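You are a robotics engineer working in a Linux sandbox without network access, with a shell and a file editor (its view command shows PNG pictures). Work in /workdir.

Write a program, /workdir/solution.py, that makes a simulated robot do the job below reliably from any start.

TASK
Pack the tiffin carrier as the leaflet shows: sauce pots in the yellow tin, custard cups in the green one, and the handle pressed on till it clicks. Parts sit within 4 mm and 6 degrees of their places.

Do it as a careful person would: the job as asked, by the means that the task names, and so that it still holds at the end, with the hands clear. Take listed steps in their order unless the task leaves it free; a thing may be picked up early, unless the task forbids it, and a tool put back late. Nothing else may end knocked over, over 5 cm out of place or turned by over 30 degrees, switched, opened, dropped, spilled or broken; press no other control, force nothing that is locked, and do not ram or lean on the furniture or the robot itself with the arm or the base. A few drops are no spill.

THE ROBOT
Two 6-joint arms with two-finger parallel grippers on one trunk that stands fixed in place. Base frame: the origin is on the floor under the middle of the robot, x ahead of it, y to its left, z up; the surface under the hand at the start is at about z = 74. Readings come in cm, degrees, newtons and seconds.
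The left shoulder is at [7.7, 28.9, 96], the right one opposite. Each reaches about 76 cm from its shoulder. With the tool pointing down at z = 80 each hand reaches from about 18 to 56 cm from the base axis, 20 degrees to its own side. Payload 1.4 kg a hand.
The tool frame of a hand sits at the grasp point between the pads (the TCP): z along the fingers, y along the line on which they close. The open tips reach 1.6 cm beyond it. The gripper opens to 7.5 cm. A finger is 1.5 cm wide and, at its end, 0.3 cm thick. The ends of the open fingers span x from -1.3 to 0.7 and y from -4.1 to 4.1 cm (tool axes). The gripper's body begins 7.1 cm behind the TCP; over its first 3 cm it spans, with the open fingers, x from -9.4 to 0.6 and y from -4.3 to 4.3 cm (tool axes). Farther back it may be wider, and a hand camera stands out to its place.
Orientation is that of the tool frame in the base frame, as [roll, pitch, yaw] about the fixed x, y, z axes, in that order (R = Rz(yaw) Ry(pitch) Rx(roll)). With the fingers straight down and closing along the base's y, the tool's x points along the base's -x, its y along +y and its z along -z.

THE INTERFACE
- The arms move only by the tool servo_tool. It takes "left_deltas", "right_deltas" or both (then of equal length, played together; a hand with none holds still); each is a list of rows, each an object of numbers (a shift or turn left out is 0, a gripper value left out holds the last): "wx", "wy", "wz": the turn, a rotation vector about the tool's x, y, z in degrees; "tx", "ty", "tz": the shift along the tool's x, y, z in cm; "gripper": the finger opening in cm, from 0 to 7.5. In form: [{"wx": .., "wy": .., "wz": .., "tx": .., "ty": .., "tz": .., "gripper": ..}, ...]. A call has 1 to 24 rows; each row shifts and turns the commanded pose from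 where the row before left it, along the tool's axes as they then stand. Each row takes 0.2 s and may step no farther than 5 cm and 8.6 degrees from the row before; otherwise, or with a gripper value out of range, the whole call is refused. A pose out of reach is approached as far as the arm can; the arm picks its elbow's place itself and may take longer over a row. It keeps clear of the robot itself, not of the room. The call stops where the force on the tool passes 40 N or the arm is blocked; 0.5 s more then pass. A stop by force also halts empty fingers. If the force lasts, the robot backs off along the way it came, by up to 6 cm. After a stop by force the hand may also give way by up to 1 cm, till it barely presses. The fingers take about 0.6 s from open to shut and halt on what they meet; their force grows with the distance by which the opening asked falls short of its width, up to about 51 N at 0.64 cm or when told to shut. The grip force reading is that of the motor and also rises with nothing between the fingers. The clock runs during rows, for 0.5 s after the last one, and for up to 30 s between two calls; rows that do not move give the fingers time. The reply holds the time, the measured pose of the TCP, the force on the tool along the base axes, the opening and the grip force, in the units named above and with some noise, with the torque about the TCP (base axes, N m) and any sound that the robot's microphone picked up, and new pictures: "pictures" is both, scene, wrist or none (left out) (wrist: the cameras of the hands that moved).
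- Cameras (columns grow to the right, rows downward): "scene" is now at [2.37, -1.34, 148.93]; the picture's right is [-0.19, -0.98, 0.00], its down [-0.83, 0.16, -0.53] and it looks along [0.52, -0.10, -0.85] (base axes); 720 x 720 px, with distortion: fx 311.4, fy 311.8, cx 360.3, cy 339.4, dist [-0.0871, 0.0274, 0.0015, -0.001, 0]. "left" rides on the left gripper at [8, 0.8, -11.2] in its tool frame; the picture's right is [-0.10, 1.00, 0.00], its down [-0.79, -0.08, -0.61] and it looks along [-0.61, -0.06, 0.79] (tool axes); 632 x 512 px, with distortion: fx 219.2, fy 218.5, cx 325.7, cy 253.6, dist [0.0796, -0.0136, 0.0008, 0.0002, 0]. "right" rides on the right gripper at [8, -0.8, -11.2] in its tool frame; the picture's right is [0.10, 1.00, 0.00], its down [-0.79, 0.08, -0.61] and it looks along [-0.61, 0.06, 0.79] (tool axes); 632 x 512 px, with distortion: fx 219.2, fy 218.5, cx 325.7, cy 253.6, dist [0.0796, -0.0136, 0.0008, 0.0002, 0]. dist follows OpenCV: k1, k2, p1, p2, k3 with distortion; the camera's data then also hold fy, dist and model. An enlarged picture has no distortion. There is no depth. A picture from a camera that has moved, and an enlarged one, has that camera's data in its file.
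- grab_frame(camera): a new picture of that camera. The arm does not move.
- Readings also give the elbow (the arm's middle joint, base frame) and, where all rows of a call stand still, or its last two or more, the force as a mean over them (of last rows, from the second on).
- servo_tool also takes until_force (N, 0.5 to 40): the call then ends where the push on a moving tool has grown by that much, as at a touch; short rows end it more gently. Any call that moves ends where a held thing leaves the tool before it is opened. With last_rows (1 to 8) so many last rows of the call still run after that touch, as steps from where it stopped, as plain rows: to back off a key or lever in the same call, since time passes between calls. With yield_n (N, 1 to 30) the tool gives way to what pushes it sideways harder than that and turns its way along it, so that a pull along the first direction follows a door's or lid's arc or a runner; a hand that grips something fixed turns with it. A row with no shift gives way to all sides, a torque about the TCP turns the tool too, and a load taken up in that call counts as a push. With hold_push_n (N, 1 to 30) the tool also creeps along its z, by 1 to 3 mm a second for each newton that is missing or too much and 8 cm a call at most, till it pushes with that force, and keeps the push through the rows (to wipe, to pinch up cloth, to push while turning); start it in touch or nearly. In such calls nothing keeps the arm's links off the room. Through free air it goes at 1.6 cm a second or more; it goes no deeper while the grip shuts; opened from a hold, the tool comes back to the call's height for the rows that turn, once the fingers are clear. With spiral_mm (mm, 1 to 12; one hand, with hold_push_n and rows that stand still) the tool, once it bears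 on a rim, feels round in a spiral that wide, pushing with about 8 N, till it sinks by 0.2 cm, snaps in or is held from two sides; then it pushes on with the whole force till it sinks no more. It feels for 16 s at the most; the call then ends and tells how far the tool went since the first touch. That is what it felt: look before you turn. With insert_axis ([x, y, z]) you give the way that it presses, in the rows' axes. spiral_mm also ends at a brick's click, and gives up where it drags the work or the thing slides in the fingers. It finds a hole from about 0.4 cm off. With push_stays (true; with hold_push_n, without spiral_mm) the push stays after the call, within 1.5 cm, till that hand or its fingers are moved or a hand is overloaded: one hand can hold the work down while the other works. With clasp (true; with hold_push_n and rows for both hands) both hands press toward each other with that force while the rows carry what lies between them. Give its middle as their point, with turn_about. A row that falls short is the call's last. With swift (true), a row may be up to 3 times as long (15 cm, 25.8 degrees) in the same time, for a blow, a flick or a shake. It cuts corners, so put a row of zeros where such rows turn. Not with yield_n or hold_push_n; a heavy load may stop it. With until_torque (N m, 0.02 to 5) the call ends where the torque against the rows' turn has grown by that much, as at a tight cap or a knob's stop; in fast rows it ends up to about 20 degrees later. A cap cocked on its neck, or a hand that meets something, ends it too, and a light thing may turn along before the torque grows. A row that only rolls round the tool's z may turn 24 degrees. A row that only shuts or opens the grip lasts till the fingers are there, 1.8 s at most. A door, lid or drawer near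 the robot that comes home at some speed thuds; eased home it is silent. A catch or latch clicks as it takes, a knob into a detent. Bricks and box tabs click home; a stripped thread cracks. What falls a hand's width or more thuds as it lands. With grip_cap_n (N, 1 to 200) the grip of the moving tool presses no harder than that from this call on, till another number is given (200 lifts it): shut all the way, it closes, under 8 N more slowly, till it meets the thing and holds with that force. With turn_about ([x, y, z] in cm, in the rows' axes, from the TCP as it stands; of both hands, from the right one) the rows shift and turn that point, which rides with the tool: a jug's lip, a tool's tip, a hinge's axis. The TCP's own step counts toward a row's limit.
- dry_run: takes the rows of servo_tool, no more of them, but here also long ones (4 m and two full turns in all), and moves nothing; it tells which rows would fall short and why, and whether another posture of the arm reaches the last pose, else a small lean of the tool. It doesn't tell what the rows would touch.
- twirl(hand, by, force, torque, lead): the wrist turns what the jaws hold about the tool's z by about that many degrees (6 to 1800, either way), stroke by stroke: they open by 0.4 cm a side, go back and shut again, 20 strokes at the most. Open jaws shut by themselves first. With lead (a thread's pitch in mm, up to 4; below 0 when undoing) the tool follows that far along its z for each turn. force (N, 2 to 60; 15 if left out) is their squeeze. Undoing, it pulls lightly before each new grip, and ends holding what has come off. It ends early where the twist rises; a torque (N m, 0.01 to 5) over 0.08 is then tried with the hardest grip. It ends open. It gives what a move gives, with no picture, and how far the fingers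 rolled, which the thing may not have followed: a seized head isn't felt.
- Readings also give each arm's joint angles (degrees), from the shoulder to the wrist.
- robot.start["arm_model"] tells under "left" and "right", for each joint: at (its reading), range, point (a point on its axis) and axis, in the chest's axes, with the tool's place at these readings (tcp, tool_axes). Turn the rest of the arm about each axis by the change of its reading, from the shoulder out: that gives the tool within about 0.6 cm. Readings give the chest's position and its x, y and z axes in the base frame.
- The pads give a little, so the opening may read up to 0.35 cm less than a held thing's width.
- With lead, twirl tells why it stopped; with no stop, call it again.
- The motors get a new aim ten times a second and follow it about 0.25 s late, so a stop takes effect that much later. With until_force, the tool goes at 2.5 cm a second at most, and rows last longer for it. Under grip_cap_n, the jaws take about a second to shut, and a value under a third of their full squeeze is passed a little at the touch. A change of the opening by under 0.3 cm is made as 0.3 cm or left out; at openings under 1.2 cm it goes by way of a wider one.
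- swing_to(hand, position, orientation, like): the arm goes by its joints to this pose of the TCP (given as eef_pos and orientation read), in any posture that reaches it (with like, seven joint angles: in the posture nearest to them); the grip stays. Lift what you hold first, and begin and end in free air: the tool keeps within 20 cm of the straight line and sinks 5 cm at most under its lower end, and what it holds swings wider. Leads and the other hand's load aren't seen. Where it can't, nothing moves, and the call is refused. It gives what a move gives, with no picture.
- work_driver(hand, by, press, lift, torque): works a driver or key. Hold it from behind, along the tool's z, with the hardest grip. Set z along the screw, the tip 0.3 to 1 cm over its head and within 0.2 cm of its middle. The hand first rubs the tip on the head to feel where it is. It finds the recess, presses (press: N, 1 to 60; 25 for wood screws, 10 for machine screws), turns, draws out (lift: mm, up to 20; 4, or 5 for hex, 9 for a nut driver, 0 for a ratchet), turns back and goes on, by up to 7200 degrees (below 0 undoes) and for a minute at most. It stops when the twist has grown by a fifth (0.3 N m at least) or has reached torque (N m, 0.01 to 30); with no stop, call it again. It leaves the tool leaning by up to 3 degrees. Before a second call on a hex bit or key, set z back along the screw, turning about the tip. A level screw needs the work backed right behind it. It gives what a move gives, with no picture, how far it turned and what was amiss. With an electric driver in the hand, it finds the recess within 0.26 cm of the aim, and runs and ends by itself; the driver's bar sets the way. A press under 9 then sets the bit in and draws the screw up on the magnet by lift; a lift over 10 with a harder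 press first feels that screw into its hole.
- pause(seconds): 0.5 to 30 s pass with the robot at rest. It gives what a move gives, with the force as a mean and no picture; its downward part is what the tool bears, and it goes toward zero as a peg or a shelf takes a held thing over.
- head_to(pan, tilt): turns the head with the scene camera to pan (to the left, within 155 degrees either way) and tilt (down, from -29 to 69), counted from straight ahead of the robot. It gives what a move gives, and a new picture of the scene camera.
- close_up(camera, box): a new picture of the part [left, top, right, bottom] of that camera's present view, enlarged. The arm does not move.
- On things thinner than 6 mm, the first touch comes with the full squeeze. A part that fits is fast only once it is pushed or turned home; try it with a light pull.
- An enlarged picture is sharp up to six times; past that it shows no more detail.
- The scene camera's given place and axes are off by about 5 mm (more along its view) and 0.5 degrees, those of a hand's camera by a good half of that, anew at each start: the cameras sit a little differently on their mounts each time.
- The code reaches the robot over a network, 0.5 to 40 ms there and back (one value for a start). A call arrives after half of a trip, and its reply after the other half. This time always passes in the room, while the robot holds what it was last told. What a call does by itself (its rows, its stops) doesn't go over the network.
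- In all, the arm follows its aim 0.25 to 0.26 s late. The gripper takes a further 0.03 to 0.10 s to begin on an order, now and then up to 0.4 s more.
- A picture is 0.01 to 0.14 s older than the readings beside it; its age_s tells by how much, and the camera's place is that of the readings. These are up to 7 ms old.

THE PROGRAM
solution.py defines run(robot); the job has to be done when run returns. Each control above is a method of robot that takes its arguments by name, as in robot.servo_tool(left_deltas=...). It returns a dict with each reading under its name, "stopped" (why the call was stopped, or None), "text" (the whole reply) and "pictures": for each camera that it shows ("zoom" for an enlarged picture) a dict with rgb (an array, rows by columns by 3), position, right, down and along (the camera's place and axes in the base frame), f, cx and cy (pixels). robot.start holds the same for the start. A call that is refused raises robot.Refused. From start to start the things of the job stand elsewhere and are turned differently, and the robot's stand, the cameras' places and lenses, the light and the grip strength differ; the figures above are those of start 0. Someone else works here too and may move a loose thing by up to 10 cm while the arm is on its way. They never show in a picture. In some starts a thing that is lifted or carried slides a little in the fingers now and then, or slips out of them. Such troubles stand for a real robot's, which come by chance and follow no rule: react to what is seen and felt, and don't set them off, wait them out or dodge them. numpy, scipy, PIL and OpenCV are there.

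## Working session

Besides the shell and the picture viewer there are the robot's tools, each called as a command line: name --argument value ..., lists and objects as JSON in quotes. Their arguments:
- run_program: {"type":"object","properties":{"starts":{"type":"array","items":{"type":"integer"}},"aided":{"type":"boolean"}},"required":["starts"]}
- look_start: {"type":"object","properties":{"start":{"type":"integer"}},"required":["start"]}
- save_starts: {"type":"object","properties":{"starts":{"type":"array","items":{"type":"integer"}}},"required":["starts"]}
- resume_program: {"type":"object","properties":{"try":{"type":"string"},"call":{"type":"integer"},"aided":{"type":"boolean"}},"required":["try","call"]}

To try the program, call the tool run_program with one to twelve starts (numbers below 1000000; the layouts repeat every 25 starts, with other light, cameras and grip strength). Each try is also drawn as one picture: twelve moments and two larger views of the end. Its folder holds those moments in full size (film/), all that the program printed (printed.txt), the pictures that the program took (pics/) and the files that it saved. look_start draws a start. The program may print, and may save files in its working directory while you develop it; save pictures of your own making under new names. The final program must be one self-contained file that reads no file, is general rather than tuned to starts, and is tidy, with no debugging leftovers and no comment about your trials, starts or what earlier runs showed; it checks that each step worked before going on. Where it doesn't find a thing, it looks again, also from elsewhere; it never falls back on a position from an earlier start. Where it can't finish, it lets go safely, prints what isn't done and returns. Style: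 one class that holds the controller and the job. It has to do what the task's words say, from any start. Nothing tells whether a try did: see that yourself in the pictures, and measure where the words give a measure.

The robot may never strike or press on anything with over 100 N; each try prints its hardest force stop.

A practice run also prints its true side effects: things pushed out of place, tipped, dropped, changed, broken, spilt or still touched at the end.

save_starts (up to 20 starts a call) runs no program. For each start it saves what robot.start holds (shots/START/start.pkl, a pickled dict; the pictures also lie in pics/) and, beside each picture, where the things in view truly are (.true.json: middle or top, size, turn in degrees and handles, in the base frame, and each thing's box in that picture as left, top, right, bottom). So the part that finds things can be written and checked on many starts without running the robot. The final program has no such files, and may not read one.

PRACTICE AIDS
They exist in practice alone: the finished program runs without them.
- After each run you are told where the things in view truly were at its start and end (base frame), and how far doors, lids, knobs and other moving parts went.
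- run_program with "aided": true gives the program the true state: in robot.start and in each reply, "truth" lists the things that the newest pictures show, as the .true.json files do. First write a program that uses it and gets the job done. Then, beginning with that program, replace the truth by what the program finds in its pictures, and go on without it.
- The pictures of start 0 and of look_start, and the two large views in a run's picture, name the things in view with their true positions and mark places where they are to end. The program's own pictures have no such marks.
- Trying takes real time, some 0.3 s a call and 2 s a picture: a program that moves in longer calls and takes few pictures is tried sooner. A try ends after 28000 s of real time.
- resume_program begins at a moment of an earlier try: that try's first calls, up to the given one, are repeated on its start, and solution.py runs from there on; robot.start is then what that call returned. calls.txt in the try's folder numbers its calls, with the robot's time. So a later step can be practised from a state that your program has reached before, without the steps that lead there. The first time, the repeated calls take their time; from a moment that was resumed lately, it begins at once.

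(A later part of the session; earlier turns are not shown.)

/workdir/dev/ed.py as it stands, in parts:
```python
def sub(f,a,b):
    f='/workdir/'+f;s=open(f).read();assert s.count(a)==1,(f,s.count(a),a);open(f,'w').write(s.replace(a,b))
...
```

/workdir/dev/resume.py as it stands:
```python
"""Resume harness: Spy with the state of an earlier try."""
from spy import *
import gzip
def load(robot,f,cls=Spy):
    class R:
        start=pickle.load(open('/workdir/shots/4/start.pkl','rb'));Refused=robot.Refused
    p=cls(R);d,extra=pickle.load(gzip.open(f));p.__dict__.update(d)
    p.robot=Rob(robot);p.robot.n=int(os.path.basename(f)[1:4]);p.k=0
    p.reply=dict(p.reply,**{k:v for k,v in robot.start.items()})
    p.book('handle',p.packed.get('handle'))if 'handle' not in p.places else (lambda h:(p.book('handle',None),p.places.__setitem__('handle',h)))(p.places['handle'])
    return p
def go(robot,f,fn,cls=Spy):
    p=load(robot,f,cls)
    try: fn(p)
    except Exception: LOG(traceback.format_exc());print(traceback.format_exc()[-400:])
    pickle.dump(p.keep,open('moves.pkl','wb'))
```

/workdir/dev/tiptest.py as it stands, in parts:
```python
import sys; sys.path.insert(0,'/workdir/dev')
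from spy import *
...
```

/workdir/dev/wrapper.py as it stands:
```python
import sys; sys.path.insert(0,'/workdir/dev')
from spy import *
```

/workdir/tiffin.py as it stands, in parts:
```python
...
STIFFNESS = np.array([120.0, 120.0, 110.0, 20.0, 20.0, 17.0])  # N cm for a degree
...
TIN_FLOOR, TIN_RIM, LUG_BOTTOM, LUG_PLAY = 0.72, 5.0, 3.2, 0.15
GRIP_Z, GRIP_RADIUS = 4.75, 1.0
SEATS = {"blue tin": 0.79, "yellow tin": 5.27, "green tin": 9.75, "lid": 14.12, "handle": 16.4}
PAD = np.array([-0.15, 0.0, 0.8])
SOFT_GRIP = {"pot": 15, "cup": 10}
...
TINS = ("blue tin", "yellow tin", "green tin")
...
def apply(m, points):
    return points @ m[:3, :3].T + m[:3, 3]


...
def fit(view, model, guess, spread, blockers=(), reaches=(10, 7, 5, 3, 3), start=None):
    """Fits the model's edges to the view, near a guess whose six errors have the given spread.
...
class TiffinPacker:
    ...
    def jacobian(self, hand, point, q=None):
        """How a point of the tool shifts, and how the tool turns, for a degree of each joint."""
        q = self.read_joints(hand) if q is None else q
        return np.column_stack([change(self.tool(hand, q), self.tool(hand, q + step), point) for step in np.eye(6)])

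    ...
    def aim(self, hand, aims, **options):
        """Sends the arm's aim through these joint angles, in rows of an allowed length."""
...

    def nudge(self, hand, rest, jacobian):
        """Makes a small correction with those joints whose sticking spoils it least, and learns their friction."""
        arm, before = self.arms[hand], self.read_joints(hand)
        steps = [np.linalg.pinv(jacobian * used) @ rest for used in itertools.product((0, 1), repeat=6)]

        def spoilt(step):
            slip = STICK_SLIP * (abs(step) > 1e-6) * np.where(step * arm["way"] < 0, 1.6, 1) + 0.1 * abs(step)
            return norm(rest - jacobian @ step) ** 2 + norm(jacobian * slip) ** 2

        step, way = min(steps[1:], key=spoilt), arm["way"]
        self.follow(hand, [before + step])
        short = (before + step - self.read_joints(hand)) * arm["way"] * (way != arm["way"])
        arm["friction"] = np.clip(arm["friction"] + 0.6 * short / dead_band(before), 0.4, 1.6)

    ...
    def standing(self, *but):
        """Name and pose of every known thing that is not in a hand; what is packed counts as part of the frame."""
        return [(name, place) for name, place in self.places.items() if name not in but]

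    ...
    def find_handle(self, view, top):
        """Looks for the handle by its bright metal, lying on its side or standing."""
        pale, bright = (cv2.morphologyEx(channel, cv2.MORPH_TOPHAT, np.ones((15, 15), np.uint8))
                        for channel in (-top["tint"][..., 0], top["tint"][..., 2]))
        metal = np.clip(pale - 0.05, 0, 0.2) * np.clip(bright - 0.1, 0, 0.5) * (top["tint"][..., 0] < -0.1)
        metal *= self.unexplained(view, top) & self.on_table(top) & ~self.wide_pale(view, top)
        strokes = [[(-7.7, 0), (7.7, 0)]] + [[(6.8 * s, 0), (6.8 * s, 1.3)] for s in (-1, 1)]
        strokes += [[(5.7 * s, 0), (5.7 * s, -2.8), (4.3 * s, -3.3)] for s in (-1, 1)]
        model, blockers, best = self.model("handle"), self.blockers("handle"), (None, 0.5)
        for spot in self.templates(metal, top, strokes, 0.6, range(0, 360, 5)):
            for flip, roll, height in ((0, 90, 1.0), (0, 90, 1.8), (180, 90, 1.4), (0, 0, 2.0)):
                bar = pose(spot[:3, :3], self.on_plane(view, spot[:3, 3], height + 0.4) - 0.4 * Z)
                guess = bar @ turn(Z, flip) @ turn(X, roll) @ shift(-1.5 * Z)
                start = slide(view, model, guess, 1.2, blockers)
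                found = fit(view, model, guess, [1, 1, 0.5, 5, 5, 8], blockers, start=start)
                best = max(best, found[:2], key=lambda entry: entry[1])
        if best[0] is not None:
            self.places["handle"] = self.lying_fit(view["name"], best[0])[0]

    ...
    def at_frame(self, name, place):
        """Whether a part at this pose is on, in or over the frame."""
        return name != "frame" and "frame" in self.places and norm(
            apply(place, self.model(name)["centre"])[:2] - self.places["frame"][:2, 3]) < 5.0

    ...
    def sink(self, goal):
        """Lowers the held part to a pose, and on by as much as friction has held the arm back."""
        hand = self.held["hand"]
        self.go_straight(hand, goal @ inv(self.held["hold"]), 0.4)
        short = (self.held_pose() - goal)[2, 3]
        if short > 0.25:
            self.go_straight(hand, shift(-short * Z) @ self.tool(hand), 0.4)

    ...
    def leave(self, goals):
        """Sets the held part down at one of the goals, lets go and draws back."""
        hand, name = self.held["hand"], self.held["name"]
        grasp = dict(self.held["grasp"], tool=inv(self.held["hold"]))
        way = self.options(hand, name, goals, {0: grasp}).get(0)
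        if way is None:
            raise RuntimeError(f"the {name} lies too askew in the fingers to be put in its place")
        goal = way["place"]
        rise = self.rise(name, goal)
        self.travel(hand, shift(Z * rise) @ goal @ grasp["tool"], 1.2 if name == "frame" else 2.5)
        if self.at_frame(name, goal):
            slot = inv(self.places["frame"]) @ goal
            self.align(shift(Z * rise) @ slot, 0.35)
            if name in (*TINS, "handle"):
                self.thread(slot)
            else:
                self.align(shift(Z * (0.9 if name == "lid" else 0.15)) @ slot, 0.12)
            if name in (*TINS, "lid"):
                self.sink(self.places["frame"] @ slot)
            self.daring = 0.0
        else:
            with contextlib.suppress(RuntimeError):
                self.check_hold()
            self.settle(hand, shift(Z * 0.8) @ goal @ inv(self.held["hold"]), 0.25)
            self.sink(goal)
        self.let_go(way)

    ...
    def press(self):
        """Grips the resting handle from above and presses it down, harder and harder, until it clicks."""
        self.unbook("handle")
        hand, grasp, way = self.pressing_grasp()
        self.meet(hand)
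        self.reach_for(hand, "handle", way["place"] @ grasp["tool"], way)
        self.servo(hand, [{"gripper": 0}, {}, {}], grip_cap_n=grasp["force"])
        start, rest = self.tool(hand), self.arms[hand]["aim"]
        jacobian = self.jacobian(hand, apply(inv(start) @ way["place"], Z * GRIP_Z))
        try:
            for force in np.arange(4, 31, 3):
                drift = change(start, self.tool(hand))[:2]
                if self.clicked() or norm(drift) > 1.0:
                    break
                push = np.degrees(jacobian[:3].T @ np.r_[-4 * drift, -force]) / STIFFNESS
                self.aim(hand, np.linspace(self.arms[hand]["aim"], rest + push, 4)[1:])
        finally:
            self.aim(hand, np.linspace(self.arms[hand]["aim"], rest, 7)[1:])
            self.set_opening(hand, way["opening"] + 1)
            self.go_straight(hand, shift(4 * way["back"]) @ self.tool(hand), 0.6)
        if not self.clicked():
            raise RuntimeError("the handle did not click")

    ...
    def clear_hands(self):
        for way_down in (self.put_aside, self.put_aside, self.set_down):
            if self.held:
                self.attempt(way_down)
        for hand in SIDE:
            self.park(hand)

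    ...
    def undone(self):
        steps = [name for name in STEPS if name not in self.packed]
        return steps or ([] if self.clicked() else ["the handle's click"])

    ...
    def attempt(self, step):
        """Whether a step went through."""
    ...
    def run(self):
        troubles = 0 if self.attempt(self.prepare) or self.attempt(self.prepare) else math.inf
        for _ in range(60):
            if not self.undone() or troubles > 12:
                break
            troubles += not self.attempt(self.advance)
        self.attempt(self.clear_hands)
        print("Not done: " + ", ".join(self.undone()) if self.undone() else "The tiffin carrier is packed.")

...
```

View /tmp/m.png

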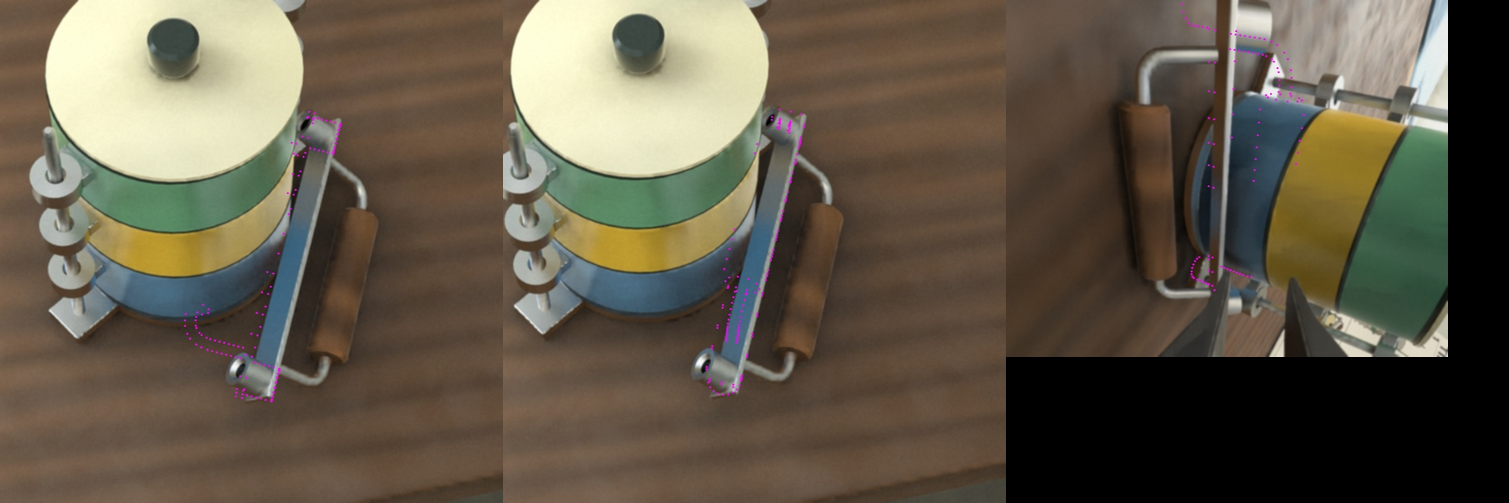

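```bash
cd /workdir && cat dev/ed.py build.sh && cp -r src src_bak038 && cat > /tmp/e.py <<'E'
import sys;sys.path.insert(0,'/workdir/dev')
from ed import *
sub(G,"GRIP_Z, GRIP_RADIUS = 4.75, 1.0\n","GRIP_Z, GRIP_RADIUS = 4.75, 1.0\nHANDLE_WEIGHT = 0.85  # N\n")
sub(M,'''    def nudge(self, hand, rest, jacobian):''','''    def push(self, hand, rest, point, force):
        """Sets the aim so far beyond the rest aim that the soft joints press a point of the tool with a force."""
        lead = np.degrees(self.jacobian(hand, point)[:3].T @ force) / STIFFNESS
        self.aim(hand, np.linspace(self.arms[hand]["aim"], rest + lead, 4)[1:])

    def nudge(self, hand, rest, jacobian):''')
sub(J,'''        jacobian = self.jacobian(hand, apply(inv(start) @ way["place"], Z * GRIP_Z))
''','''        grip = apply(inv(start) @ way["place"], Z * GRIP_Z)
''')
sub(J,'''                push = np.degrees(jacobian[:3].T @ np.r_[-4 * drift, -force]) / STIFFNESS
                self.aim(hand, np.linspace(self.arms[hand]["aim"], rest + push, 4)[1:])
''','''                self.push(hand, rest, grip, np.r_[-4 * drift, -force])
''')
sub(J,'''            if name in (*TINS, "lid"):
                self.sink(self.places["frame"] @ slot)
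''','''            if name in (*TINS, "lid"):
                self.sink(self.places["frame"] @ slot)
            elif name == "handle":  # rid of the weight, a narrowly opened hand would spring up and lift it off again
                self.push(hand, self.arms[hand]["aim"], np.zeros(3), -HANDLE_WEIGHT * Z)
                way["opening"] += 1
''')
sub(V,'''            for flip, roll, height in ((0, 90, 1.0), (0, 90, 1.8), (180, 90, 1.4), (0, 0, 2.0)):
''','''            for flip, (roll, height) in itertools.product((0, 180), ((90, 1.0), (90, 1.8), (125, 2.8), (0, 2.0))):
''')
sub(V,'''                found = fit(view, model, guess, [1, 1, 0.5, 5, 5, 8], blockers, start=start)
                best = max(best, found[:2], key=lambda entry: entry[1])
''','''                place, quality, _ = fit(view, model, guess, [1, 1, 0.5, 5, 5, 8], blockers, start=start)
                if quality > best[1] and not self.at_frame("handle", place):
                    best = place, quality
''')
sub(V,"lying on its side or standing.","lying on its side, leaning or standing.")
sub(J,'''        troubles = 0 if self.attempt(self.prepare) or self.attempt(self.prepare) else math.inf
        for _ in range(60):
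            if not self.undone() or troubles > 12:
                break
            troubles += not self.attempt(self.advance)
''','''        troubles = []
        for _ in range(70 if self.attempt(self.prepare) or self.attempt(self.prepare) else 0):
            if not self.undone() or troubles.count(self.undone()[0]) > 10:
                break
            if not self.attempt(self.advance):
                troubles += self.undone()[:1]
''')
E
python3 /tmp/e.py && ./build.sh && cat > solution.py <<'E'
import sys; sys.path.insert(0,'/workdir/dev')
from resume import *
def fn(p):
    for k in range(14):
        if not p.undone(): break
        p.attempt(p.advance)
    p.clear_hands();print(p.undone())
def run(robot): go(robot,'/workdir/runs/038_start58/s635_trouble.pkz',fn)
E
sed -n 630,640p runs/038_start58/calls.txt | cut -c1-150
```

```text
def sub(f,a,b):
    f='/workdir/'+f;s=open(f).read();assert s.count(a)==1,(f,s.count(a),a);open(f,'w').write(s.replace(a,b))
def between(f,a,b,new):
    f='/workdir/'+f;s=open(f).read();i=s.index(a);j=s.index(b,i) if b else len(s);open(f,'w').write(s[:i]+new+s[j:])
G,S,MA,M,V,P,J=['src/%s.py'%n for n in('1_geometry','2_shapes','3_matching','4_motion','5_seeing','6_planning','7_job')]
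#!/bin/sh
cd /workdir; cat src/[0-9]*.py > tiffin.py
630 719.2 s servo_tool
631 724.5 s servo_tool
632 728.7 s servo_tool
633 728.7 s close_up
634 728.7 s close_up
635 729.0 s close_up
636 744.3 s close_up
637 744.4 s close_up
638 745.2 s close_up
639 745.8 s close_up
640 747.0 s close_up
```

resume_program --try "038_start58" --call 635 --aided true

```text
start 58: the program ran to its end; ended at 872 s after 105 calls; force stops 0; side effects: none; picture: runs/039_start58/film.png
truly, at the start (base frame, cm): carrier frame middle [37.1, -10.0, 82.8], turned -11.0 degrees; blue tin middle [40.0, 11.0, 76.5], turned -45.0 degrees; yellow tin middle [61.6, 14.6, 76.5], turned 58.0 degrees; green tin middle [41.3, -29.8, 76.5], turned 1.0 degrees; sauce pot middle [56.0, 33.1, 75.4], turned 138.0 degrees; sauce pot middle [42.1, 42.6, 75.4], turned -150.0 degrees; custard cup middle [54.9, -50.6, 75.3], turned 121.0 degrees; custard cup middle [33.1, -57.2, 75.3], turned -53.0 degrees; cream lid middle [59.0, -6.6, 75.6], turned 73.0 degrees; carrier handle middle [58.3, -36.9, 76.1], turned -59.0 degrees; peg board middle [59.5, -32.8, 75.1], turned -57.0 degrees
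truly, at the end (base frame, cm): carrier frame middle [41.6, -7.6, 82.8], turned -58.0 degrees; blue tin middle [41.7, -7.6, 77.3], turned -58.0 degrees; yellow tin middle [41.7, -7.6, 81.8], turned 122.0 degrees; green tin middle [41.7, -7.6, 86.3], turned 122.0 degrees; sauce pot middle [43.1, -9.9, 81.4], turned 156.0 degrees; sauce pot middle [40.2, -5.2, 81.4], turned 72.0 degrees; cream lid middle [41.7, -7.7, 89.7], turned 77.0 degrees; carrier handle middle [41.6, -7.6, 93.2], turned -58.0 degrees
[]
```

```bash
cd /workdir && ./ctx 039_start58 635 760 | grep -v 'fit#' | grep -v push | cut -c1-150; cp tiffin.py solution.py; awk 'length>120' tiffin.py
```

```text
638 729s SURVEY missing [] table 73.83 frame [-0.1 0. -0.1] -0; handle [-0.2 0. -0.2] -0
639 729s PACKED lid [-0.09 -0.07 14.12] lean 0.1 true [([0.14, 0.03, 15.7], 0)]
639 729s TROUBLE no grasp brings the handle to its place
642 729s SURVEY missing [] table 73.83 frame [-0.1 0. -0.1] 0; handle [-0.2 0. -0.2] -0
643 729s PACKED lid [-0.09 -0.07 14.12] lean 0.1 true [([0.14, 0.03, 15.7], 0)]
643 729s TROUBLE no grasp brings the handle to its place
646 729s SURVEY missing [] table 73.83 frame [-0.1 0. -0.1] 0; handle [-0.2 0. -0.1] -0
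647 729s PACKED lid [-0.09 -0.07 14.12] lean 0.1 true [([0.14, 0.03, 15.7], 0)]
647 729s TROUBLE no grasp brings the handle to its place
650 729s SURVEY missing [] table 73.83 frame [-0.1 0. -0.1] 0; handle [-0.2 0. -0.1] -0
651 729s PACKED lid [-0.09 -0.07 14.12] lean 0.1 true [([0.14, 0.03, 15.7], 0)]
651 729s PLAN handle right grasp [-0.2 1. 4.5] lean 24 relay [35.5 -44. 74.6] yaw 45 cost 4.7 4.4s
653 751s travel right [35. -16.9 80.4] rest [-0.8 0.3 -0.5 -0.8 1.3 0.1] q [8. 17. 132. 11. 68. 36.]
656 754s settle 2 from [-0.64 1.15 -2.27 -1. 1.57 0.12] to [0.18 0.04 0.02 0.17 -0.03 0.27]
658 756s straight rest [-0.25 0.07 -0.12 -0.03 0.41 -0.09] open 2.56 grip 0.1
662 759s settle 3 from [-0.17 0.22 -0.52 -0.02 0.48 -0.02] to [-0.17 -0. -0.08 -0.03 -0.27 -0.09]
664 762s straight rest [0.29 -0.08 0.54 0.2 -0.76 -0.29] open 1.89 grip 56.1
 TEXT heard: thud
667 770s TROUBLE the right arm was stopped: stopped in row 3 (right hand): the held thing left the tool; the commanded pose is now the measu
668 775s travel right [21.2 -44.1 106.9] rest [0.1 -0.6 -0.6 0.4 1.7 -0.3] q [-45. -16. 94. 82. 89. 0.]
671 775s SURVEY missing [] table 73.83 frame [-0.1 0. -0.1] 0; handle [-0.5 0.1 -0.1] -1
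672 775s PACKED lid [-0.09 -0.07 14.12] lean 0.1 true [([0.14, 0.03, 15.7], 0)]
672 775s PLAN handle right grasp [-0.2 -1. 5.1] lean 18 direct [41.4 -7.6 90.2] yaw 122 cost 3.1 11.5s
674 794s travel right [37.7 -46.2 79.9] rest [0.1 0. 0.1 0.4 -0.2 0. ] q [-35. 42. 91. 60. 90. 88.]
676 795s settle 1 from [-0.17 0.04 -1.65 0.8 -0.01 0.2 ] to [-0.11 0.05 -0.09 -0.22 0.16 -0.05]
678 797s straight rest [0.03 -0.13 0.04 -0. 0.06 -0.34] open 3.19 grip 0.0
680 798s settle 1 from [-0.02 -0.2 -0.36 -0.1 0.19 -0.4 ] to [0.15 -0.09 0.04 0.29 -0.53 -0.05]
682 801s straight rest [-0.08 0.15 0.34 0.45 -0.05 0.07] open 1.89 grip 56.0
685 810s travel right [40.3 -8. 97.9] rest [0.4 0. 0.2 0.5 -1.2 -0.5] q [24. -12. 152. -33. 82. 86.]
688 810s MISS [0.59 0.55 0.16] [0.49 0.48 0.22] z 18.9
689 812s settle 1 from [0.37 0.44 0.15 0.93 -1.95 -0.54] to [-0.06 0.08 0.03 -0.16 -0.97 -0.54]
692 812s MISS [0.11 0.1 0.12] [0.01 0.03 0.29] z 18.9
695 812s MISS [0.08 0.08 -0.66] [-0.01 0.02 -0.49] z 18.1
701 819s settle 6 from [-0.1 0.06 -0.61 0.03 -1.46 -0.51] to [-0.16 0. 0. 0.04 -2.04 -0.59]
704 819s MISS [0.05 0.03 -0.03] [-0.05 -0.04 0.2 ] z 18.1
705 821s straight rest [-0.07 0.06 0.03 -0.05 -0.39 0.09] open 1.89 grip 56.0
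705 821s WIGGLE handle 0
708 821s MISS [-0. -0.02 -0.04] [-0.01 -0.03 0.03] z 16.5
711 828s straight rest [-0.11 -0.19 -0.62 -0.75 1.07 -0.13] open 4.18 grip 0.0
713 835s travel right [21.4 -44.2 106.7] rest [0.4 -0.3 0.3 -0.9 -0.7 -0.1] q [-45. -14. 95. 83. 90. -0.]
715 835s SURVEY missing [] table 73.83 frame [-0.1 0. 2.1] 0
716 835s PACKED handle [0.01 -0.03 16.4 ] lean 0.6 true [([0.0, 0.0, 19.3], 0)]
716 835s PRESS
719 845s travel right [41.5 -8. 100. ] rest [-0.2 -0.1 -0.5 -0.4 0.8 0.6] q [33. 26. 64. 79. 74. -89.]
721 847s settle 1 from [-0.18 0.03 -2.47 -0.13 0.44 0.44] to [0.18 0.14 0. 0.29 -0.56 -0.05]
723 848s straight rest [-0.08 -0.06 0.01 -0.04 -0.05 -0.16] open 3.17 grip 0.0
725 849s settle 1 from [-0.13 -0.05 -0.47 -0.33 0.28 -0.35] to [0.16 -0. 0.14 -0.03 -0.43 0.04]
 TEXT heard: snap
735 864s straight rest [0.22 0.15 -0.19 0.05 -0.08 -0.03] open 4.18 grip 0.0
737 872s travel right [21.2 -44.1 106.7] rest [-0. -0. -0.5 1.2 0.5 -0.4] q [-45. -15. 93. 82. 90. -0.]
739 872s SURVEY missing [] table 73.83 frame [-0.1 0. 2.1] -0
740 872s PACKED handle [0.04 -0. 16.4 ] lean 0.7 true [([0.0, 0.0, 19.2], 0)]
```

run_program --starts '[50]'

```text
start 50: the program ran to its end; ended at 673 s after 571 calls; force stops 0; side effects: none; picture: runs/040_start50/film.png
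truly, at the start (base frame, cm): carrier frame middle [52.9, -10.4, 82.8], turned -91.0 degrees; blue tin middle [37.3, 4.7, 76.5], turned -93.0 degrees; yellow tin middle [58.4, 9.3, 76.5], turned -112.0 degrees; green tin middle [34.0, -17.1, 76.5], turned 77.0 degrees; sauce pot middle [39.2, 32.4, 75.4], turned -88.0 degrees; sauce pot middle [45.0, 22.3, 75.4], turned 9.0 degrees; custard cup middle [50.7, -58.1, 75.3], turned 162.0 degrees; custard cup middle [42.5, -50.2, 75.3], turned -115.0 degrees; cream lid middle [55.1, -27.2, 75.6], turned 86.0 degrees; carrier handle middle [37.6, -40.8, 74.9], turned 148.0 degrees; peg board middle [57.0, -41.0, 75.1], turned -90.0 degrees
truly, at the end (base frame, cm): carrier frame middle [46.9, -12.0, 82.8], turned -66.0 degrees; blue tin middle [47.0, -12.0, 77.3], turned -67.0 degrees; yellow tin middle [46.9, -12.0, 81.8], turned -67.0 degrees; green tin middle [46.9, -12.0, 86.3], turned 113.0 degrees; sauce pot middle [48.0, -14.4, 81.4], turned -106.0 degrees; sauce pot middle [46.0, -9.7, 81.4], turned -176.0 degrees; cream lid middle [46.8, -12.0, 89.7], turned 109.0 degrees; carrier handle middle [46.9, -12.0, 93.2], turned 113.0 degrees
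The tiffin carrier is packed.
```

View /workdir/runs/040_start50/film.png

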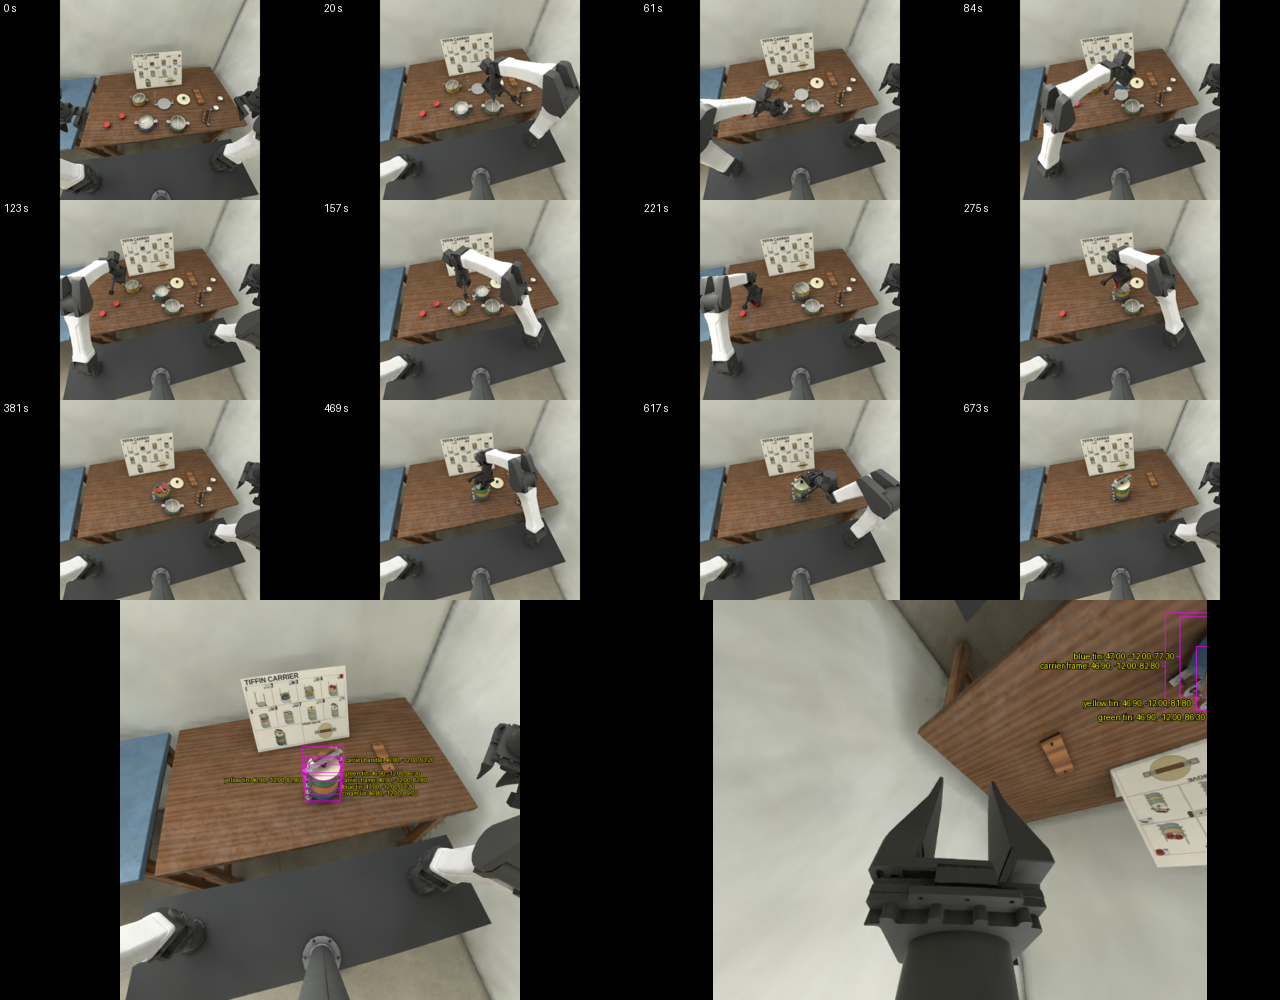

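```bash
cd /workdir && cp dev/wrapper.py solution.py
```

```text
(no output)
```

```bash
cd /workdir && ls shots; python3 - <<'E'
import json,glob,cv2,numpy as np
ims=[]
for k in range(13):
    f=glob.glob('shots/%d/pics/*scene.png'%k)
    if not f: continue
    im=cv2.imread(f[0]);g=cv2.cvtColor(im,cv2.COLOR_BGR2GRAY)
    ims.append(cv2.resize(im[70:310,200:520],None,fx=1.25,fy=1.25,interpolation=cv2.INTER_CUBIC))
while len(ims)%4: ims.append(ims[0]*0)
cv2.imwrite('/tmp/m.png',np.vstack([np.hstack(ims[i:i+4]) for i in range(0,len(ims),4)]))
E
```

```text
0
1
10
11
12
2
3
4
5
6
7
8
9
```

View /tmp/m.png

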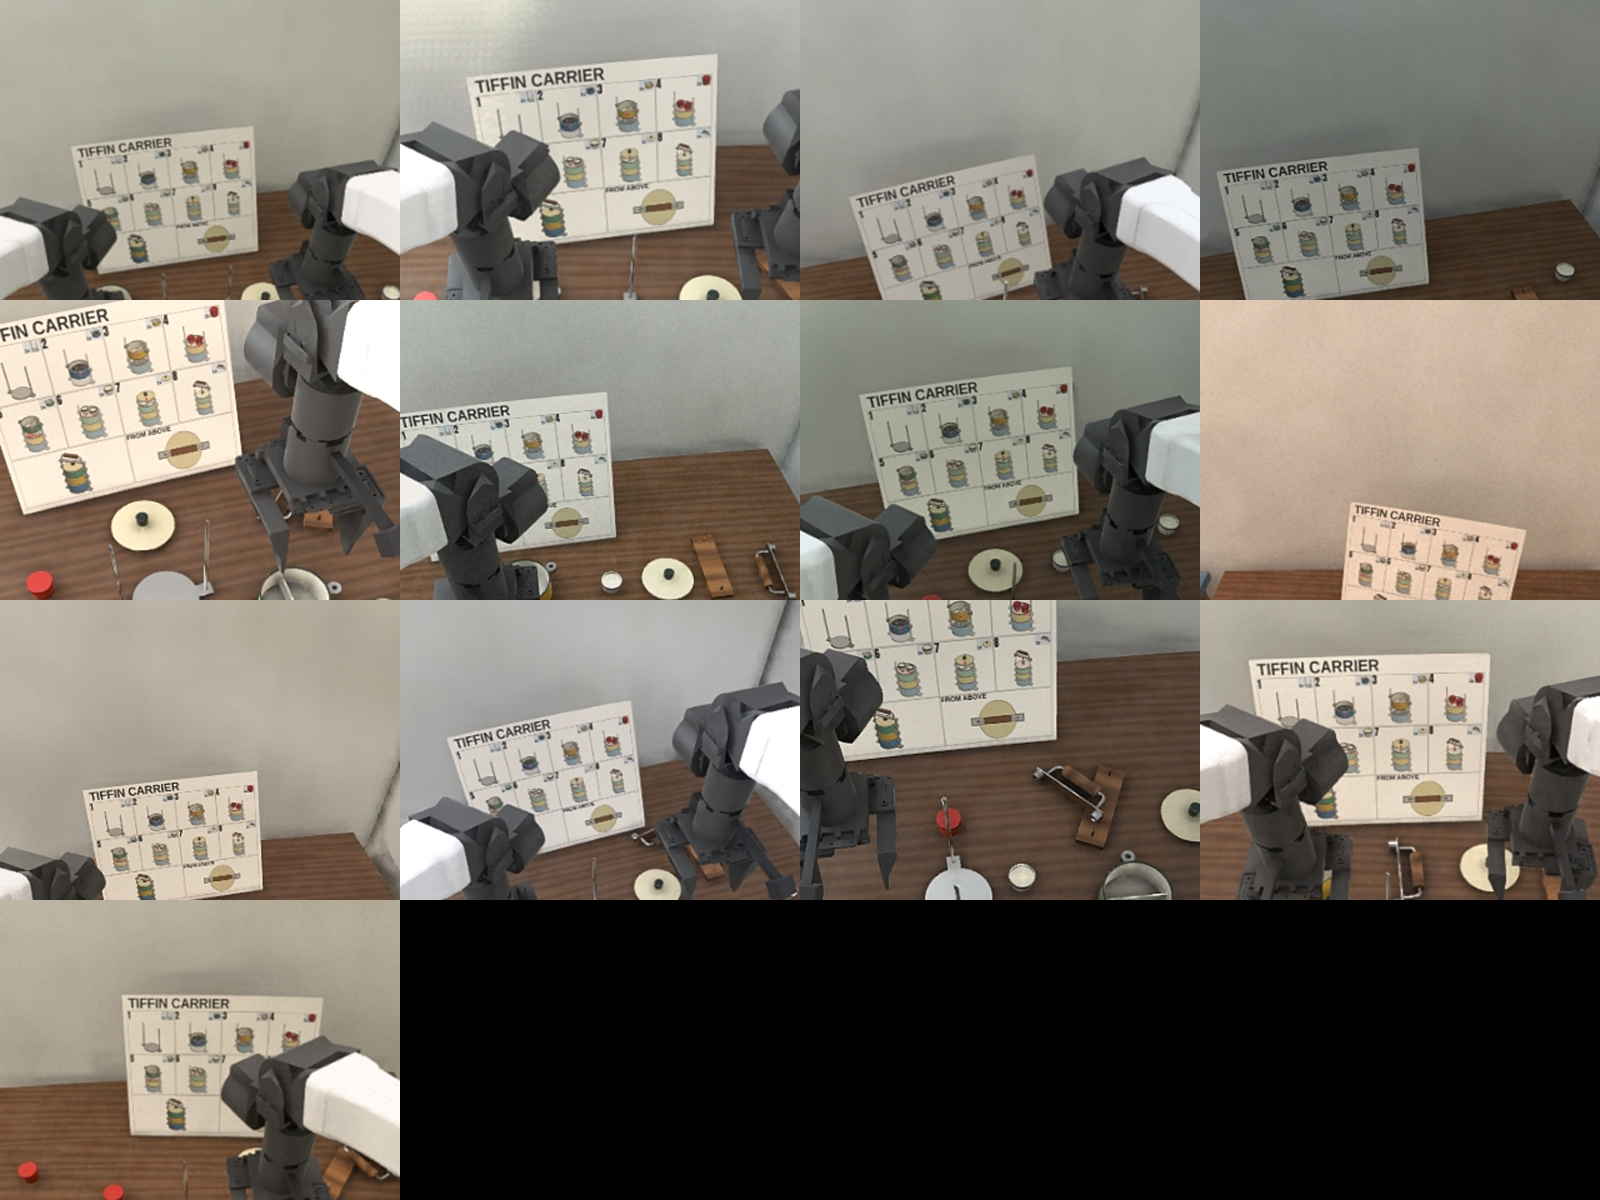

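run_program --starts '[51,52,55,78,82,83,84,85,86,87]' --aided true

```text
start 51: the program ran to its end; ended at 705 s after 588 calls; force stops 0; side effects: none; picture: runs/041_start51/film.png
truly, at the start (base frame, cm): carrier frame middle [44.2, -7.7, 82.8], turned 178.0 degrees; blue tin middle [32.9, 12.2, 76.5], turned 17.0 degrees; yellow tin middle [52.4, 11.8, 76.5], turned 76.0 degrees; green tin middle [34.0, -24.0, 76.5], turned -90.0 degrees; sauce pot middle [50.9, 27.8, 75.4], turned 101.0 degrees; sauce pot middle [50.9, 34.9, 75.4], turned -148.0 degrees; custard cup middle [31.6, -36.2, 75.3], turned 119.0 degrees; custard cup middle [24.2, -22.9, 75.3], turned 66.0 degrees; cream lid middle [49.3, -22.2, 75.6], turned 76.0 degrees; carrier handle middle [49.0, -45.9, 75.8], turned -105.0 degrees; peg board middle [51.9, -38.2, 75.1], turned -63.0 degrees
truly, at the end (base frame, cm): carrier frame middle [42.2, -6.8, 82.8], turned 122.0 degrees; blue tin middle [42.2, -6.9, 77.3], turned -58.0 degrees; yellow tin middle [42.2, -6.9, 81.8], turned -58.0 degrees; green tin middle [42.2, -6.8, 86.3], turned -58.0 degrees; sauce pot middle [43.6, -8.9, 81.4], turned 111.0 degrees; sauce pot middle [40.7, -4.6, 81.4], turned 48.0 degrees; custard cup middle [40.7, -4.6, 85.8], turned 75.0 degrees; custard cup middle [43.7, -9.0, 85.8], turned 173.0 degrees; cream lid middle [42.2, -7.0, 89.7], turned 93.0 degrees; carrier handle middle [42.2, -6.8, 93.2], turned 122.0 degrees
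The tiffin carrier is packed.
packed 9

start 52: the program ran to its end; ended at 654 s after 548 calls; force stops 0; side effects: none; picture: runs/041_start52/film.png
truly, at the start (base frame, cm): carrier frame middle [50.9, -11.9, 82.8], turned -46.0 degrees; blue tin middle [32.2, 11.8, 76.5], turned -122.0 degrees; yellow tin middle [52.2, 5.8, 76.5], turned 4.0 degrees; green tin middle [28.2, -28.2, 76.5], turned 94.0 degrees; sauce pot middle [61.0, 24.3, 75.4], turned 120.0 degrees; sauce pot middle [39.9, 32.1, 75.4], turned 17.0 degrees; custard cup middle [41.6, -27.4, 75.3], turned -70.0 degrees; custard cup middle [27.0, -49.9, 75.3], turned 171.0 degrees; cream lid middle [54.7, -31.3, 75.6], turned -168.0 degrees; carrier handle middle [54.3, -49.5, 75.2], turned 159.0 degrees; peg board middle [45.7, -45.0, 75.1], turned -69.0 degrees
truly, at the end (base frame, cm): carrier frame middle [44.7, -12.7, 82.8], turned -66.0 degrees; blue tin middle [44.9, -12.7, 77.3], turned -66.0 degrees; yellow tin middle [44.9, -12.7, 81.8], turned 114.0 degrees; green tin middle [44.8, -12.6, 86.3], turned 114.0 degrees; sauce pot middle [43.7, -10.3, 81.4], turned -169.0 degrees; custard cup middle [43.7, -10.2, 85.8], turned -121.0 degrees; cream lid middle [44.8, -12.6, 89.7], turned -144.0 degrees; carrier handle middle [44.7, -12.7, 93.2], turned 113.0 degrees; peg board middle [45.7, -45.0, 75.1], turned -69.0 degrees
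The tiffin carrier is packed.
packed 9

start 55: the program ran to its end; ended at 666 s after 567 calls; force stops 0; side effects: none; picture: runs/041_start55/film.png
truly, at the start (base frame, cm): carrier frame middle [37.6, -11.2, 82.8], turned 82.0 degrees; blue tin middle [38.6, 17.0, 76.5], turned -101.0 degrees; yellow tin middle [56.0, 5.1, 76.5], turned 118.0 degrees; green tin middle [36.8, -31.0, 76.5], turned -126.0 degrees; sauce pot middle [31.6, 34.0, 75.4], turned 178.0 degrees; sauce pot middle [50.3, 21.4, 75.4], turned -131.0 degrees; custard cup middle [54.9, -13.0, 75.3], turned -73.0 degrees; custard cup middle [31.5, -51.2, 75.3], turned -122.0 degrees; cream lid middle [54.9, -25.4, 75.6], turned 80.0 degrees; carrier handle middle [53.3, -48.8, 74.9], turned 177.0 degrees; peg board middle [57.0, -36.0, 75.1], turned -90.0 degrees
truly, at the end (base frame, cm): carrier frame middle [42.7, -9.0, 82.8], turned 121.0 degrees; blue tin middle [42.7, -9.1, 77.3], turned -60.0 degrees; yellow tin middle [42.7, -9.1, 81.8], turned 120.0 degrees; green tin middle [42.7, -9.1, 86.3], turned -60.0 degrees; sauce pot middle [41.4, -6.8, 81.4], turned 59.0 degrees; sauce pot middle [44.0, -11.4, 81.4], turned -40.0 degrees; cream lid middle [42.8, -9.2, 89.7], turned 109.0 degrees; carrier handle middle [42.7, -9.0, 93.2], turned 120.0 degrees
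The tiffin carrier is packed.
packed 9

start 78: the program ran to its end; ended at 822 s after 653 calls; force stops 0; side effects: none; picture: runs/041_start78/film.png
truly, at the start (base frame, cm): carrier frame middle [40.0, -18.0, 82.8], turned -169.0 degrees; blue tin middle [39.2, 0.3, 76.5], turned 70.0 degrees; yellow tin middle [58.5, 0.2, 76.5], turned 36.0 degrees; green tin middle [36.3, -36.0, 76.5], turned -27.0 degrees; sauce pot middle [35.6, 18.4, 75.4], turned -108.0 degrees; sauce pot middle [56.3, 13.8, 75.4], turned 176.0 degrees; custard cup middle [67.4, -58.0, 75.3], turned -8.0 degrees; custard cup middle [42.2, -58.9, 75.3], turned 46.0 degrees; cream lid middle [58.8, -27.1, 75.6], turned -35.0 degrees; carrier handle middle [47.7, -61.3, 74.9], turned 91.0 degrees; peg board middle [57.0, -46.0, 75.1], turned -90.0 degrees; copper cooler middle [37.0, 75.6, 79.1], turned -90.0 degrees
truly, at the end (base frame, cm): carrier frame middle [45.2, -15.2, 82.8], turned 110.0 degrees; blue tin middle [45.2, -15.1, 77.3], turned 110.0 degrees; yellow tin middle [45.2, -15.2, 81.8], turned 110.0 degrees; green tin middle [45.2, -15.3, 86.3], turned -70.0 degrees; sauce pot middle [46.2, -18.0, 81.4], turned -117.0 degrees; sauce pot middle [44.3, -12.7, 81.4], turned 31.0 degrees; cream lid middle [45.2, -15.4, 89.7], turned -14.0 degrees; carrier handle middle [45.2, -15.2, 93.2], turned 109.0 degrees
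The tiffin carrier is packed.
packed 9

start 82: the program ran to its end; ended at 677 s after 568 calls; force stops 0; side effects: none; picture: runs/041_start82/film.png
truly, at the start (base frame, cm): carrier frame middle [48.0, -5.0, 82.8], turned -90.0 degrees; blue tin middle [41.8, 15.2, 76.5], turned 89.0 degrees; yellow tin middle [60.1, 35.1, 76.5], turned 147.0 degrees; green tin middle [35.1, -10.0, 76.5], turned -88.0 degrees; sauce pot middle [40.7, 41.3, 75.4], turned -179.0 degrees; sauce pot middle [33.0, 29.5, 75.4], turned -143.0 degrees; custard cup middle [39.0, -30.7, 75.3], turned -18.0 degrees; custard cup middle [48.9, -48.7, 75.3], turned -162.0 degrees; cream lid middle [51.8, -21.4, 75.6], turned 91.0 degrees; carrier handle middle [63.0, -47.7, 75.5], turned -61.0 degrees; peg board middle [62.6, -38.9, 75.1], turned -128.0 degrees
truly, at the end (base frame, cm): carrier frame middle [47.9, -7.8, 82.8], turned -50.0 degrees; blue tin middle [48.0, -7.9, 77.3], turned 131.0 degrees; yellow tin middle [48.0, -7.9, 81.8], turned -50.0 degrees; green tin middle [47.9, -7.9, 86.3], turned -50.0 degrees; sauce pot middle [46.2, -5.8, 81.4], turned -2.0 degrees; sauce pot middle [49.9, -9.9, 81.4], turned -133.0 degrees; custard cup middle [49.6, -10.0, 85.8], turned 113.0 degrees; custard cup middle [46.1, -5.7, 85.8], turned 179.0 degrees; cream lid middle [47.9, -8.0, 89.7], turned 102.0 degrees; carrier handle middle [47.9, -7.8, 93.2], turned 130.0 degrees
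The tiffin carrier is packed.
packed 9

start 83: the program ran to its end; ended at 697 s after 564 calls; force stops 0; side effects: none; picture: runs/041_start83/film.png
truly, at the start (base frame, cm): carrier frame middle [37.1, -10.0, 82.8], turned -11.0 degrees; blue tin middle [40.0, 11.0, 76.5], turned -45.0 degrees; yellow tin middle [61.6, 14.6, 76.5], turned 58.0 degrees; green tin middle [41.3, -29.8, 76.5], turned 1.0 degrees; sauce pot middle [56.0, 33.1, 75.4], turned 138.0 degrees; sauce pot middle [42.1, 42.6, 75.4], turned -150.0 degrees; custard cup middle [54.9, -50.6, 75.3], turned 121.0 degrees; custard cup middle [33.1, -57.2, 75.3], turned -53.0 degrees; cream lid middle [59.0, -6.6, 75.6], turned 73.0 degrees; carrier handle middle [58.3, -36.9, 76.1], turned -59.0 degrees; peg board middle [59.5, -32.8, 75.1], turned -57.0 degrees
truly, at the end (base frame, cm): carrier frame middle [42.2, -7.5, 82.8], turned -60.0 degrees; blue tin middle [42.3, -7.4, 77.3], turned -60.0 degrees; yellow tin middle [42.3, -7.5, 81.8], turned 120.0 degrees; green tin middle [42.4, -7.5, 86.3], turned 120.0 degrees; sauce pot middle [43.6, -9.8, 81.4], turned -74.0 degrees; custard cup middle [40.9, -5.2, 85.8], turned -162.0 degrees; cream lid middle [42.5, -7.6, 89.7], turned 73.0 degrees; carrier handle middle [42.2, -7.5, 93.2], turned 120.0 degrees
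The tiffin carrier is packed.
packed 9

start 84: the program ran to its end; ended at 624 s after 512 calls; force stops 0; side effects: none; picture: runs/041_start84/film.png
truly, at the start (base frame, cm): carrier frame middle [41.7, -13.8, 82.8], turned 150.0 degrees; blue tin middle [33.4, 7.6, 76.5], turned -9.0 degrees; yellow tin middle [50.6, 6.0, 76.5], turned -93.0 degrees; green tin middle [33.1, -34.5, 76.5], turned 83.0 degrees; sauce pot middle [33.2, 22.3, 75.4], turned 123.0 degrees; sauce pot middle [43.1, 19.4, 75.4], turned 161.0 degrees; custard cup middle [35.9, -61.9, 75.3], turned -74.0 degrees; custard cup middle [27.1, -48.1, 75.3], turned 168.0 degrees; cream lid middle [47.4, -33.0, 75.6], turned -80.0 degrees; carrier handle middle [63.2, -41.1, 75.3], turned -80.0 degrees; peg board middle [54.1, -48.1, 75.1], turned -90.0 degrees
truly, at the end (base frame, cm): carrier frame middle [44.0, -13.2, 82.8], turned 114.0 degrees; blue tin middle [44.1, -13.1, 77.3], turned -66.0 degrees; yellow tin middle [44.1, -13.2, 81.8], turned -66.0 degrees; green tin middle [44.0, -13.3, 86.3], turned 114.0 degrees; sauce pot middle [45.1, -15.6, 81.4], turned 145.0 degrees; sauce pot middle [42.9, -10.8, 81.4], turned -15.0 degrees; cream lid middle [44.2, -13.2, 89.7], turned -55.0 degrees; carrier handle middle [44.0, -13.2, 93.2], turned 114.0 degrees
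The tiffin carrier is packed.
packed 9

start 85: the program ran to its end; ended at 600 s after 503 calls; force stops 0; side effects: none; picture: runs/041_start85/film.png
truly, at the start (base frame, cm): carrier frame middle [38.3, 0.5, 82.8], turned 1.0 degrees; blue tin middle [32.8, 24.9, 76.5], turned 15.0 degrees; yellow tin middle [53.7, 37.2, 76.5], turned 76.0 degrees; green tin middle [33.3, -27.0, 76.5], turned 178.0 degrees; sauce pot middle [29.1, 10.6, 75.4], turned 179.0 degrees; sauce pot middle [52.3, 0.5, 75.4], turned 172.0 degrees; custard cup middle [39.8, -10.0, 75.3], turned 97.0 degrees; custard cup middle [28.1, -52.0, 75.3], turned 151.0 degrees; cream lid middle [48.8, -42.0, 75.6], turned -77.0 degrees; carrier handle middle [56.4, -22.2, 75.8], turned 36.0 degrees; peg board middle [52.8, -26.3, 75.1], turned -117.0 degrees
truly, at the end (base frame, cm): carrier frame middle [38.0, 0.4, 82.8], turned -46.0 degrees; blue tin middle [38.1, 0.5, 77.3], turned -46.0 degrees; yellow tin middle [38.1, 0.4, 81.8], turned -46.0 degrees; green tin middle [38.1, 0.4, 86.3], turned 134.0 degrees; sauce pot middle [40.0, -1.4, 81.4], turned -137.0 degrees; custard cup middle [36.3, 2.3, 85.8], turned 81.0 degrees; cream lid middle [38.1, 0.4, 89.7], turned -18.0 degrees; carrier handle middle [38.0, 0.4, 93.2], turned 134.0 degrees
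The tiffin carrier is packed.
packed 9

start 86: the program ran to its end; ended at 618 s after 532 calls; force stops 0; side effects: none; picture: runs/041_start86/film.png
truly, at the start (base frame, cm): carrier frame middle [36.8, 1.3, 82.8], turned -10.0 degrees; blue tin middle [36.9, 23.7, 76.5], turned 4.0 degrees; yellow tin middle [55.2, 15.2, 76.5], turned 67.0 degrees; green tin middle [33.2, -19.3, 76.5], turned -101.0 degrees; sauce pot middle [25.9, 39.7, 75.4], turned -177.0 degrees; sauce pot middle [41.8, 41.7, 75.4], turned 26.0 degrees; custard cup middle [29.2, -43.0, 75.3], turned -82.0 degrees; custard cup middle [48.7, -41.2, 75.3], turned 42.0 degrees; cream lid middle [57.4, -18.7, 75.6], turned 134.0 degrees; carrier handle middle [56.3, -3.0, 74.9], turned 4.0 degrees; peg board middle [52.0, -31.0, 75.1], turned -90.0 degrees
truly, at the end (base frame, cm): carrier frame middle [37.1, 0.1, 82.8], turned -46.0 degrees; blue tin middle [37.2, 0.0, 77.3], turned -46.0 degrees; yellow tin middle [37.2, 0.0, 81.8], turned 134.0 degrees; green tin middle [37.1, 0.0, 86.3], turned -46.0 degrees; sauce pot middle [35.4, 1.8, 81.4], turned 77.0 degrees; sauce pot middle [39.1, -1.9, 81.4], turned 85.0 degrees; custard cup middle [35.2, 1.9, 85.8], turned 57.0 degrees; cream lid middle [37.3, -0.1, 89.7], turned 163.0 degrees; carrier handle middle [37.1, 0.1, 93.2], turned 134.0 degrees
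The tiffin carrier is packed.
packed 9

start 87: the program ran to its end; ended at 752 s after 612 calls; force stops 0; side effects: none; picture: runs/041_start87/film.png
truly, at the start (base frame, cm): carrier frame middle [44.8, -3.4, 82.8], turned -158.0 degrees; blue tin middle [37.7, 31.6, 76.5], turned -72.0 degrees; yellow tin middle [36.6, 13.8, 76.5], turned 179.0 degrees; green tin middle [44.1, -41.5, 76.5], turned -91.0 degrees; sauce pot middle [56.5, 14.5, 75.4], turned -168.0 degrees; sauce pot middle [64.2, 34.1, 75.4], turned 143.0 degrees; custard cup middle [51.9, -18.7, 75.3], turned -154.0 degrees; custard cup middle [35.5, -21.0, 75.3], turned -153.0 degrees; cream lid middle [63.1, -17.5, 75.6], turned 174.0 degrees; carrier handle middle [63.1, -42.1, 75.9], turned -142.0 degrees; peg board middle [61.2, -35.5, 75.1], turned -125.0 degrees
truly, at the end (base frame, cm): carrier frame middle [42.7, -5.1, 82.8], turned 123.0 degrees; blue tin middle [42.8, -5.2, 77.3], turned -57.0 degrees; yellow tin middle [42.7, -5.1, 81.8], turned -57.0 degrees; green tin middle [42.8, -5.1, 86.3], turned -57.0 degrees; sauce pot middle [44.2, -7.4, 81.4], turned -136.0 degrees; custard cup middle [41.0, -2.9, 85.8], turned -119.0 degrees; custard cup middle [44.2, -7.5, 85.8], turned -24.0 degrees; cream lid middle [42.7, -5.2, 89.7], turned -168.0 degrees; carrier handle middle [42.7, -5.1, 93.2], turned 124.0 degrees
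The tiffin carrier is packed.
packed 9
```

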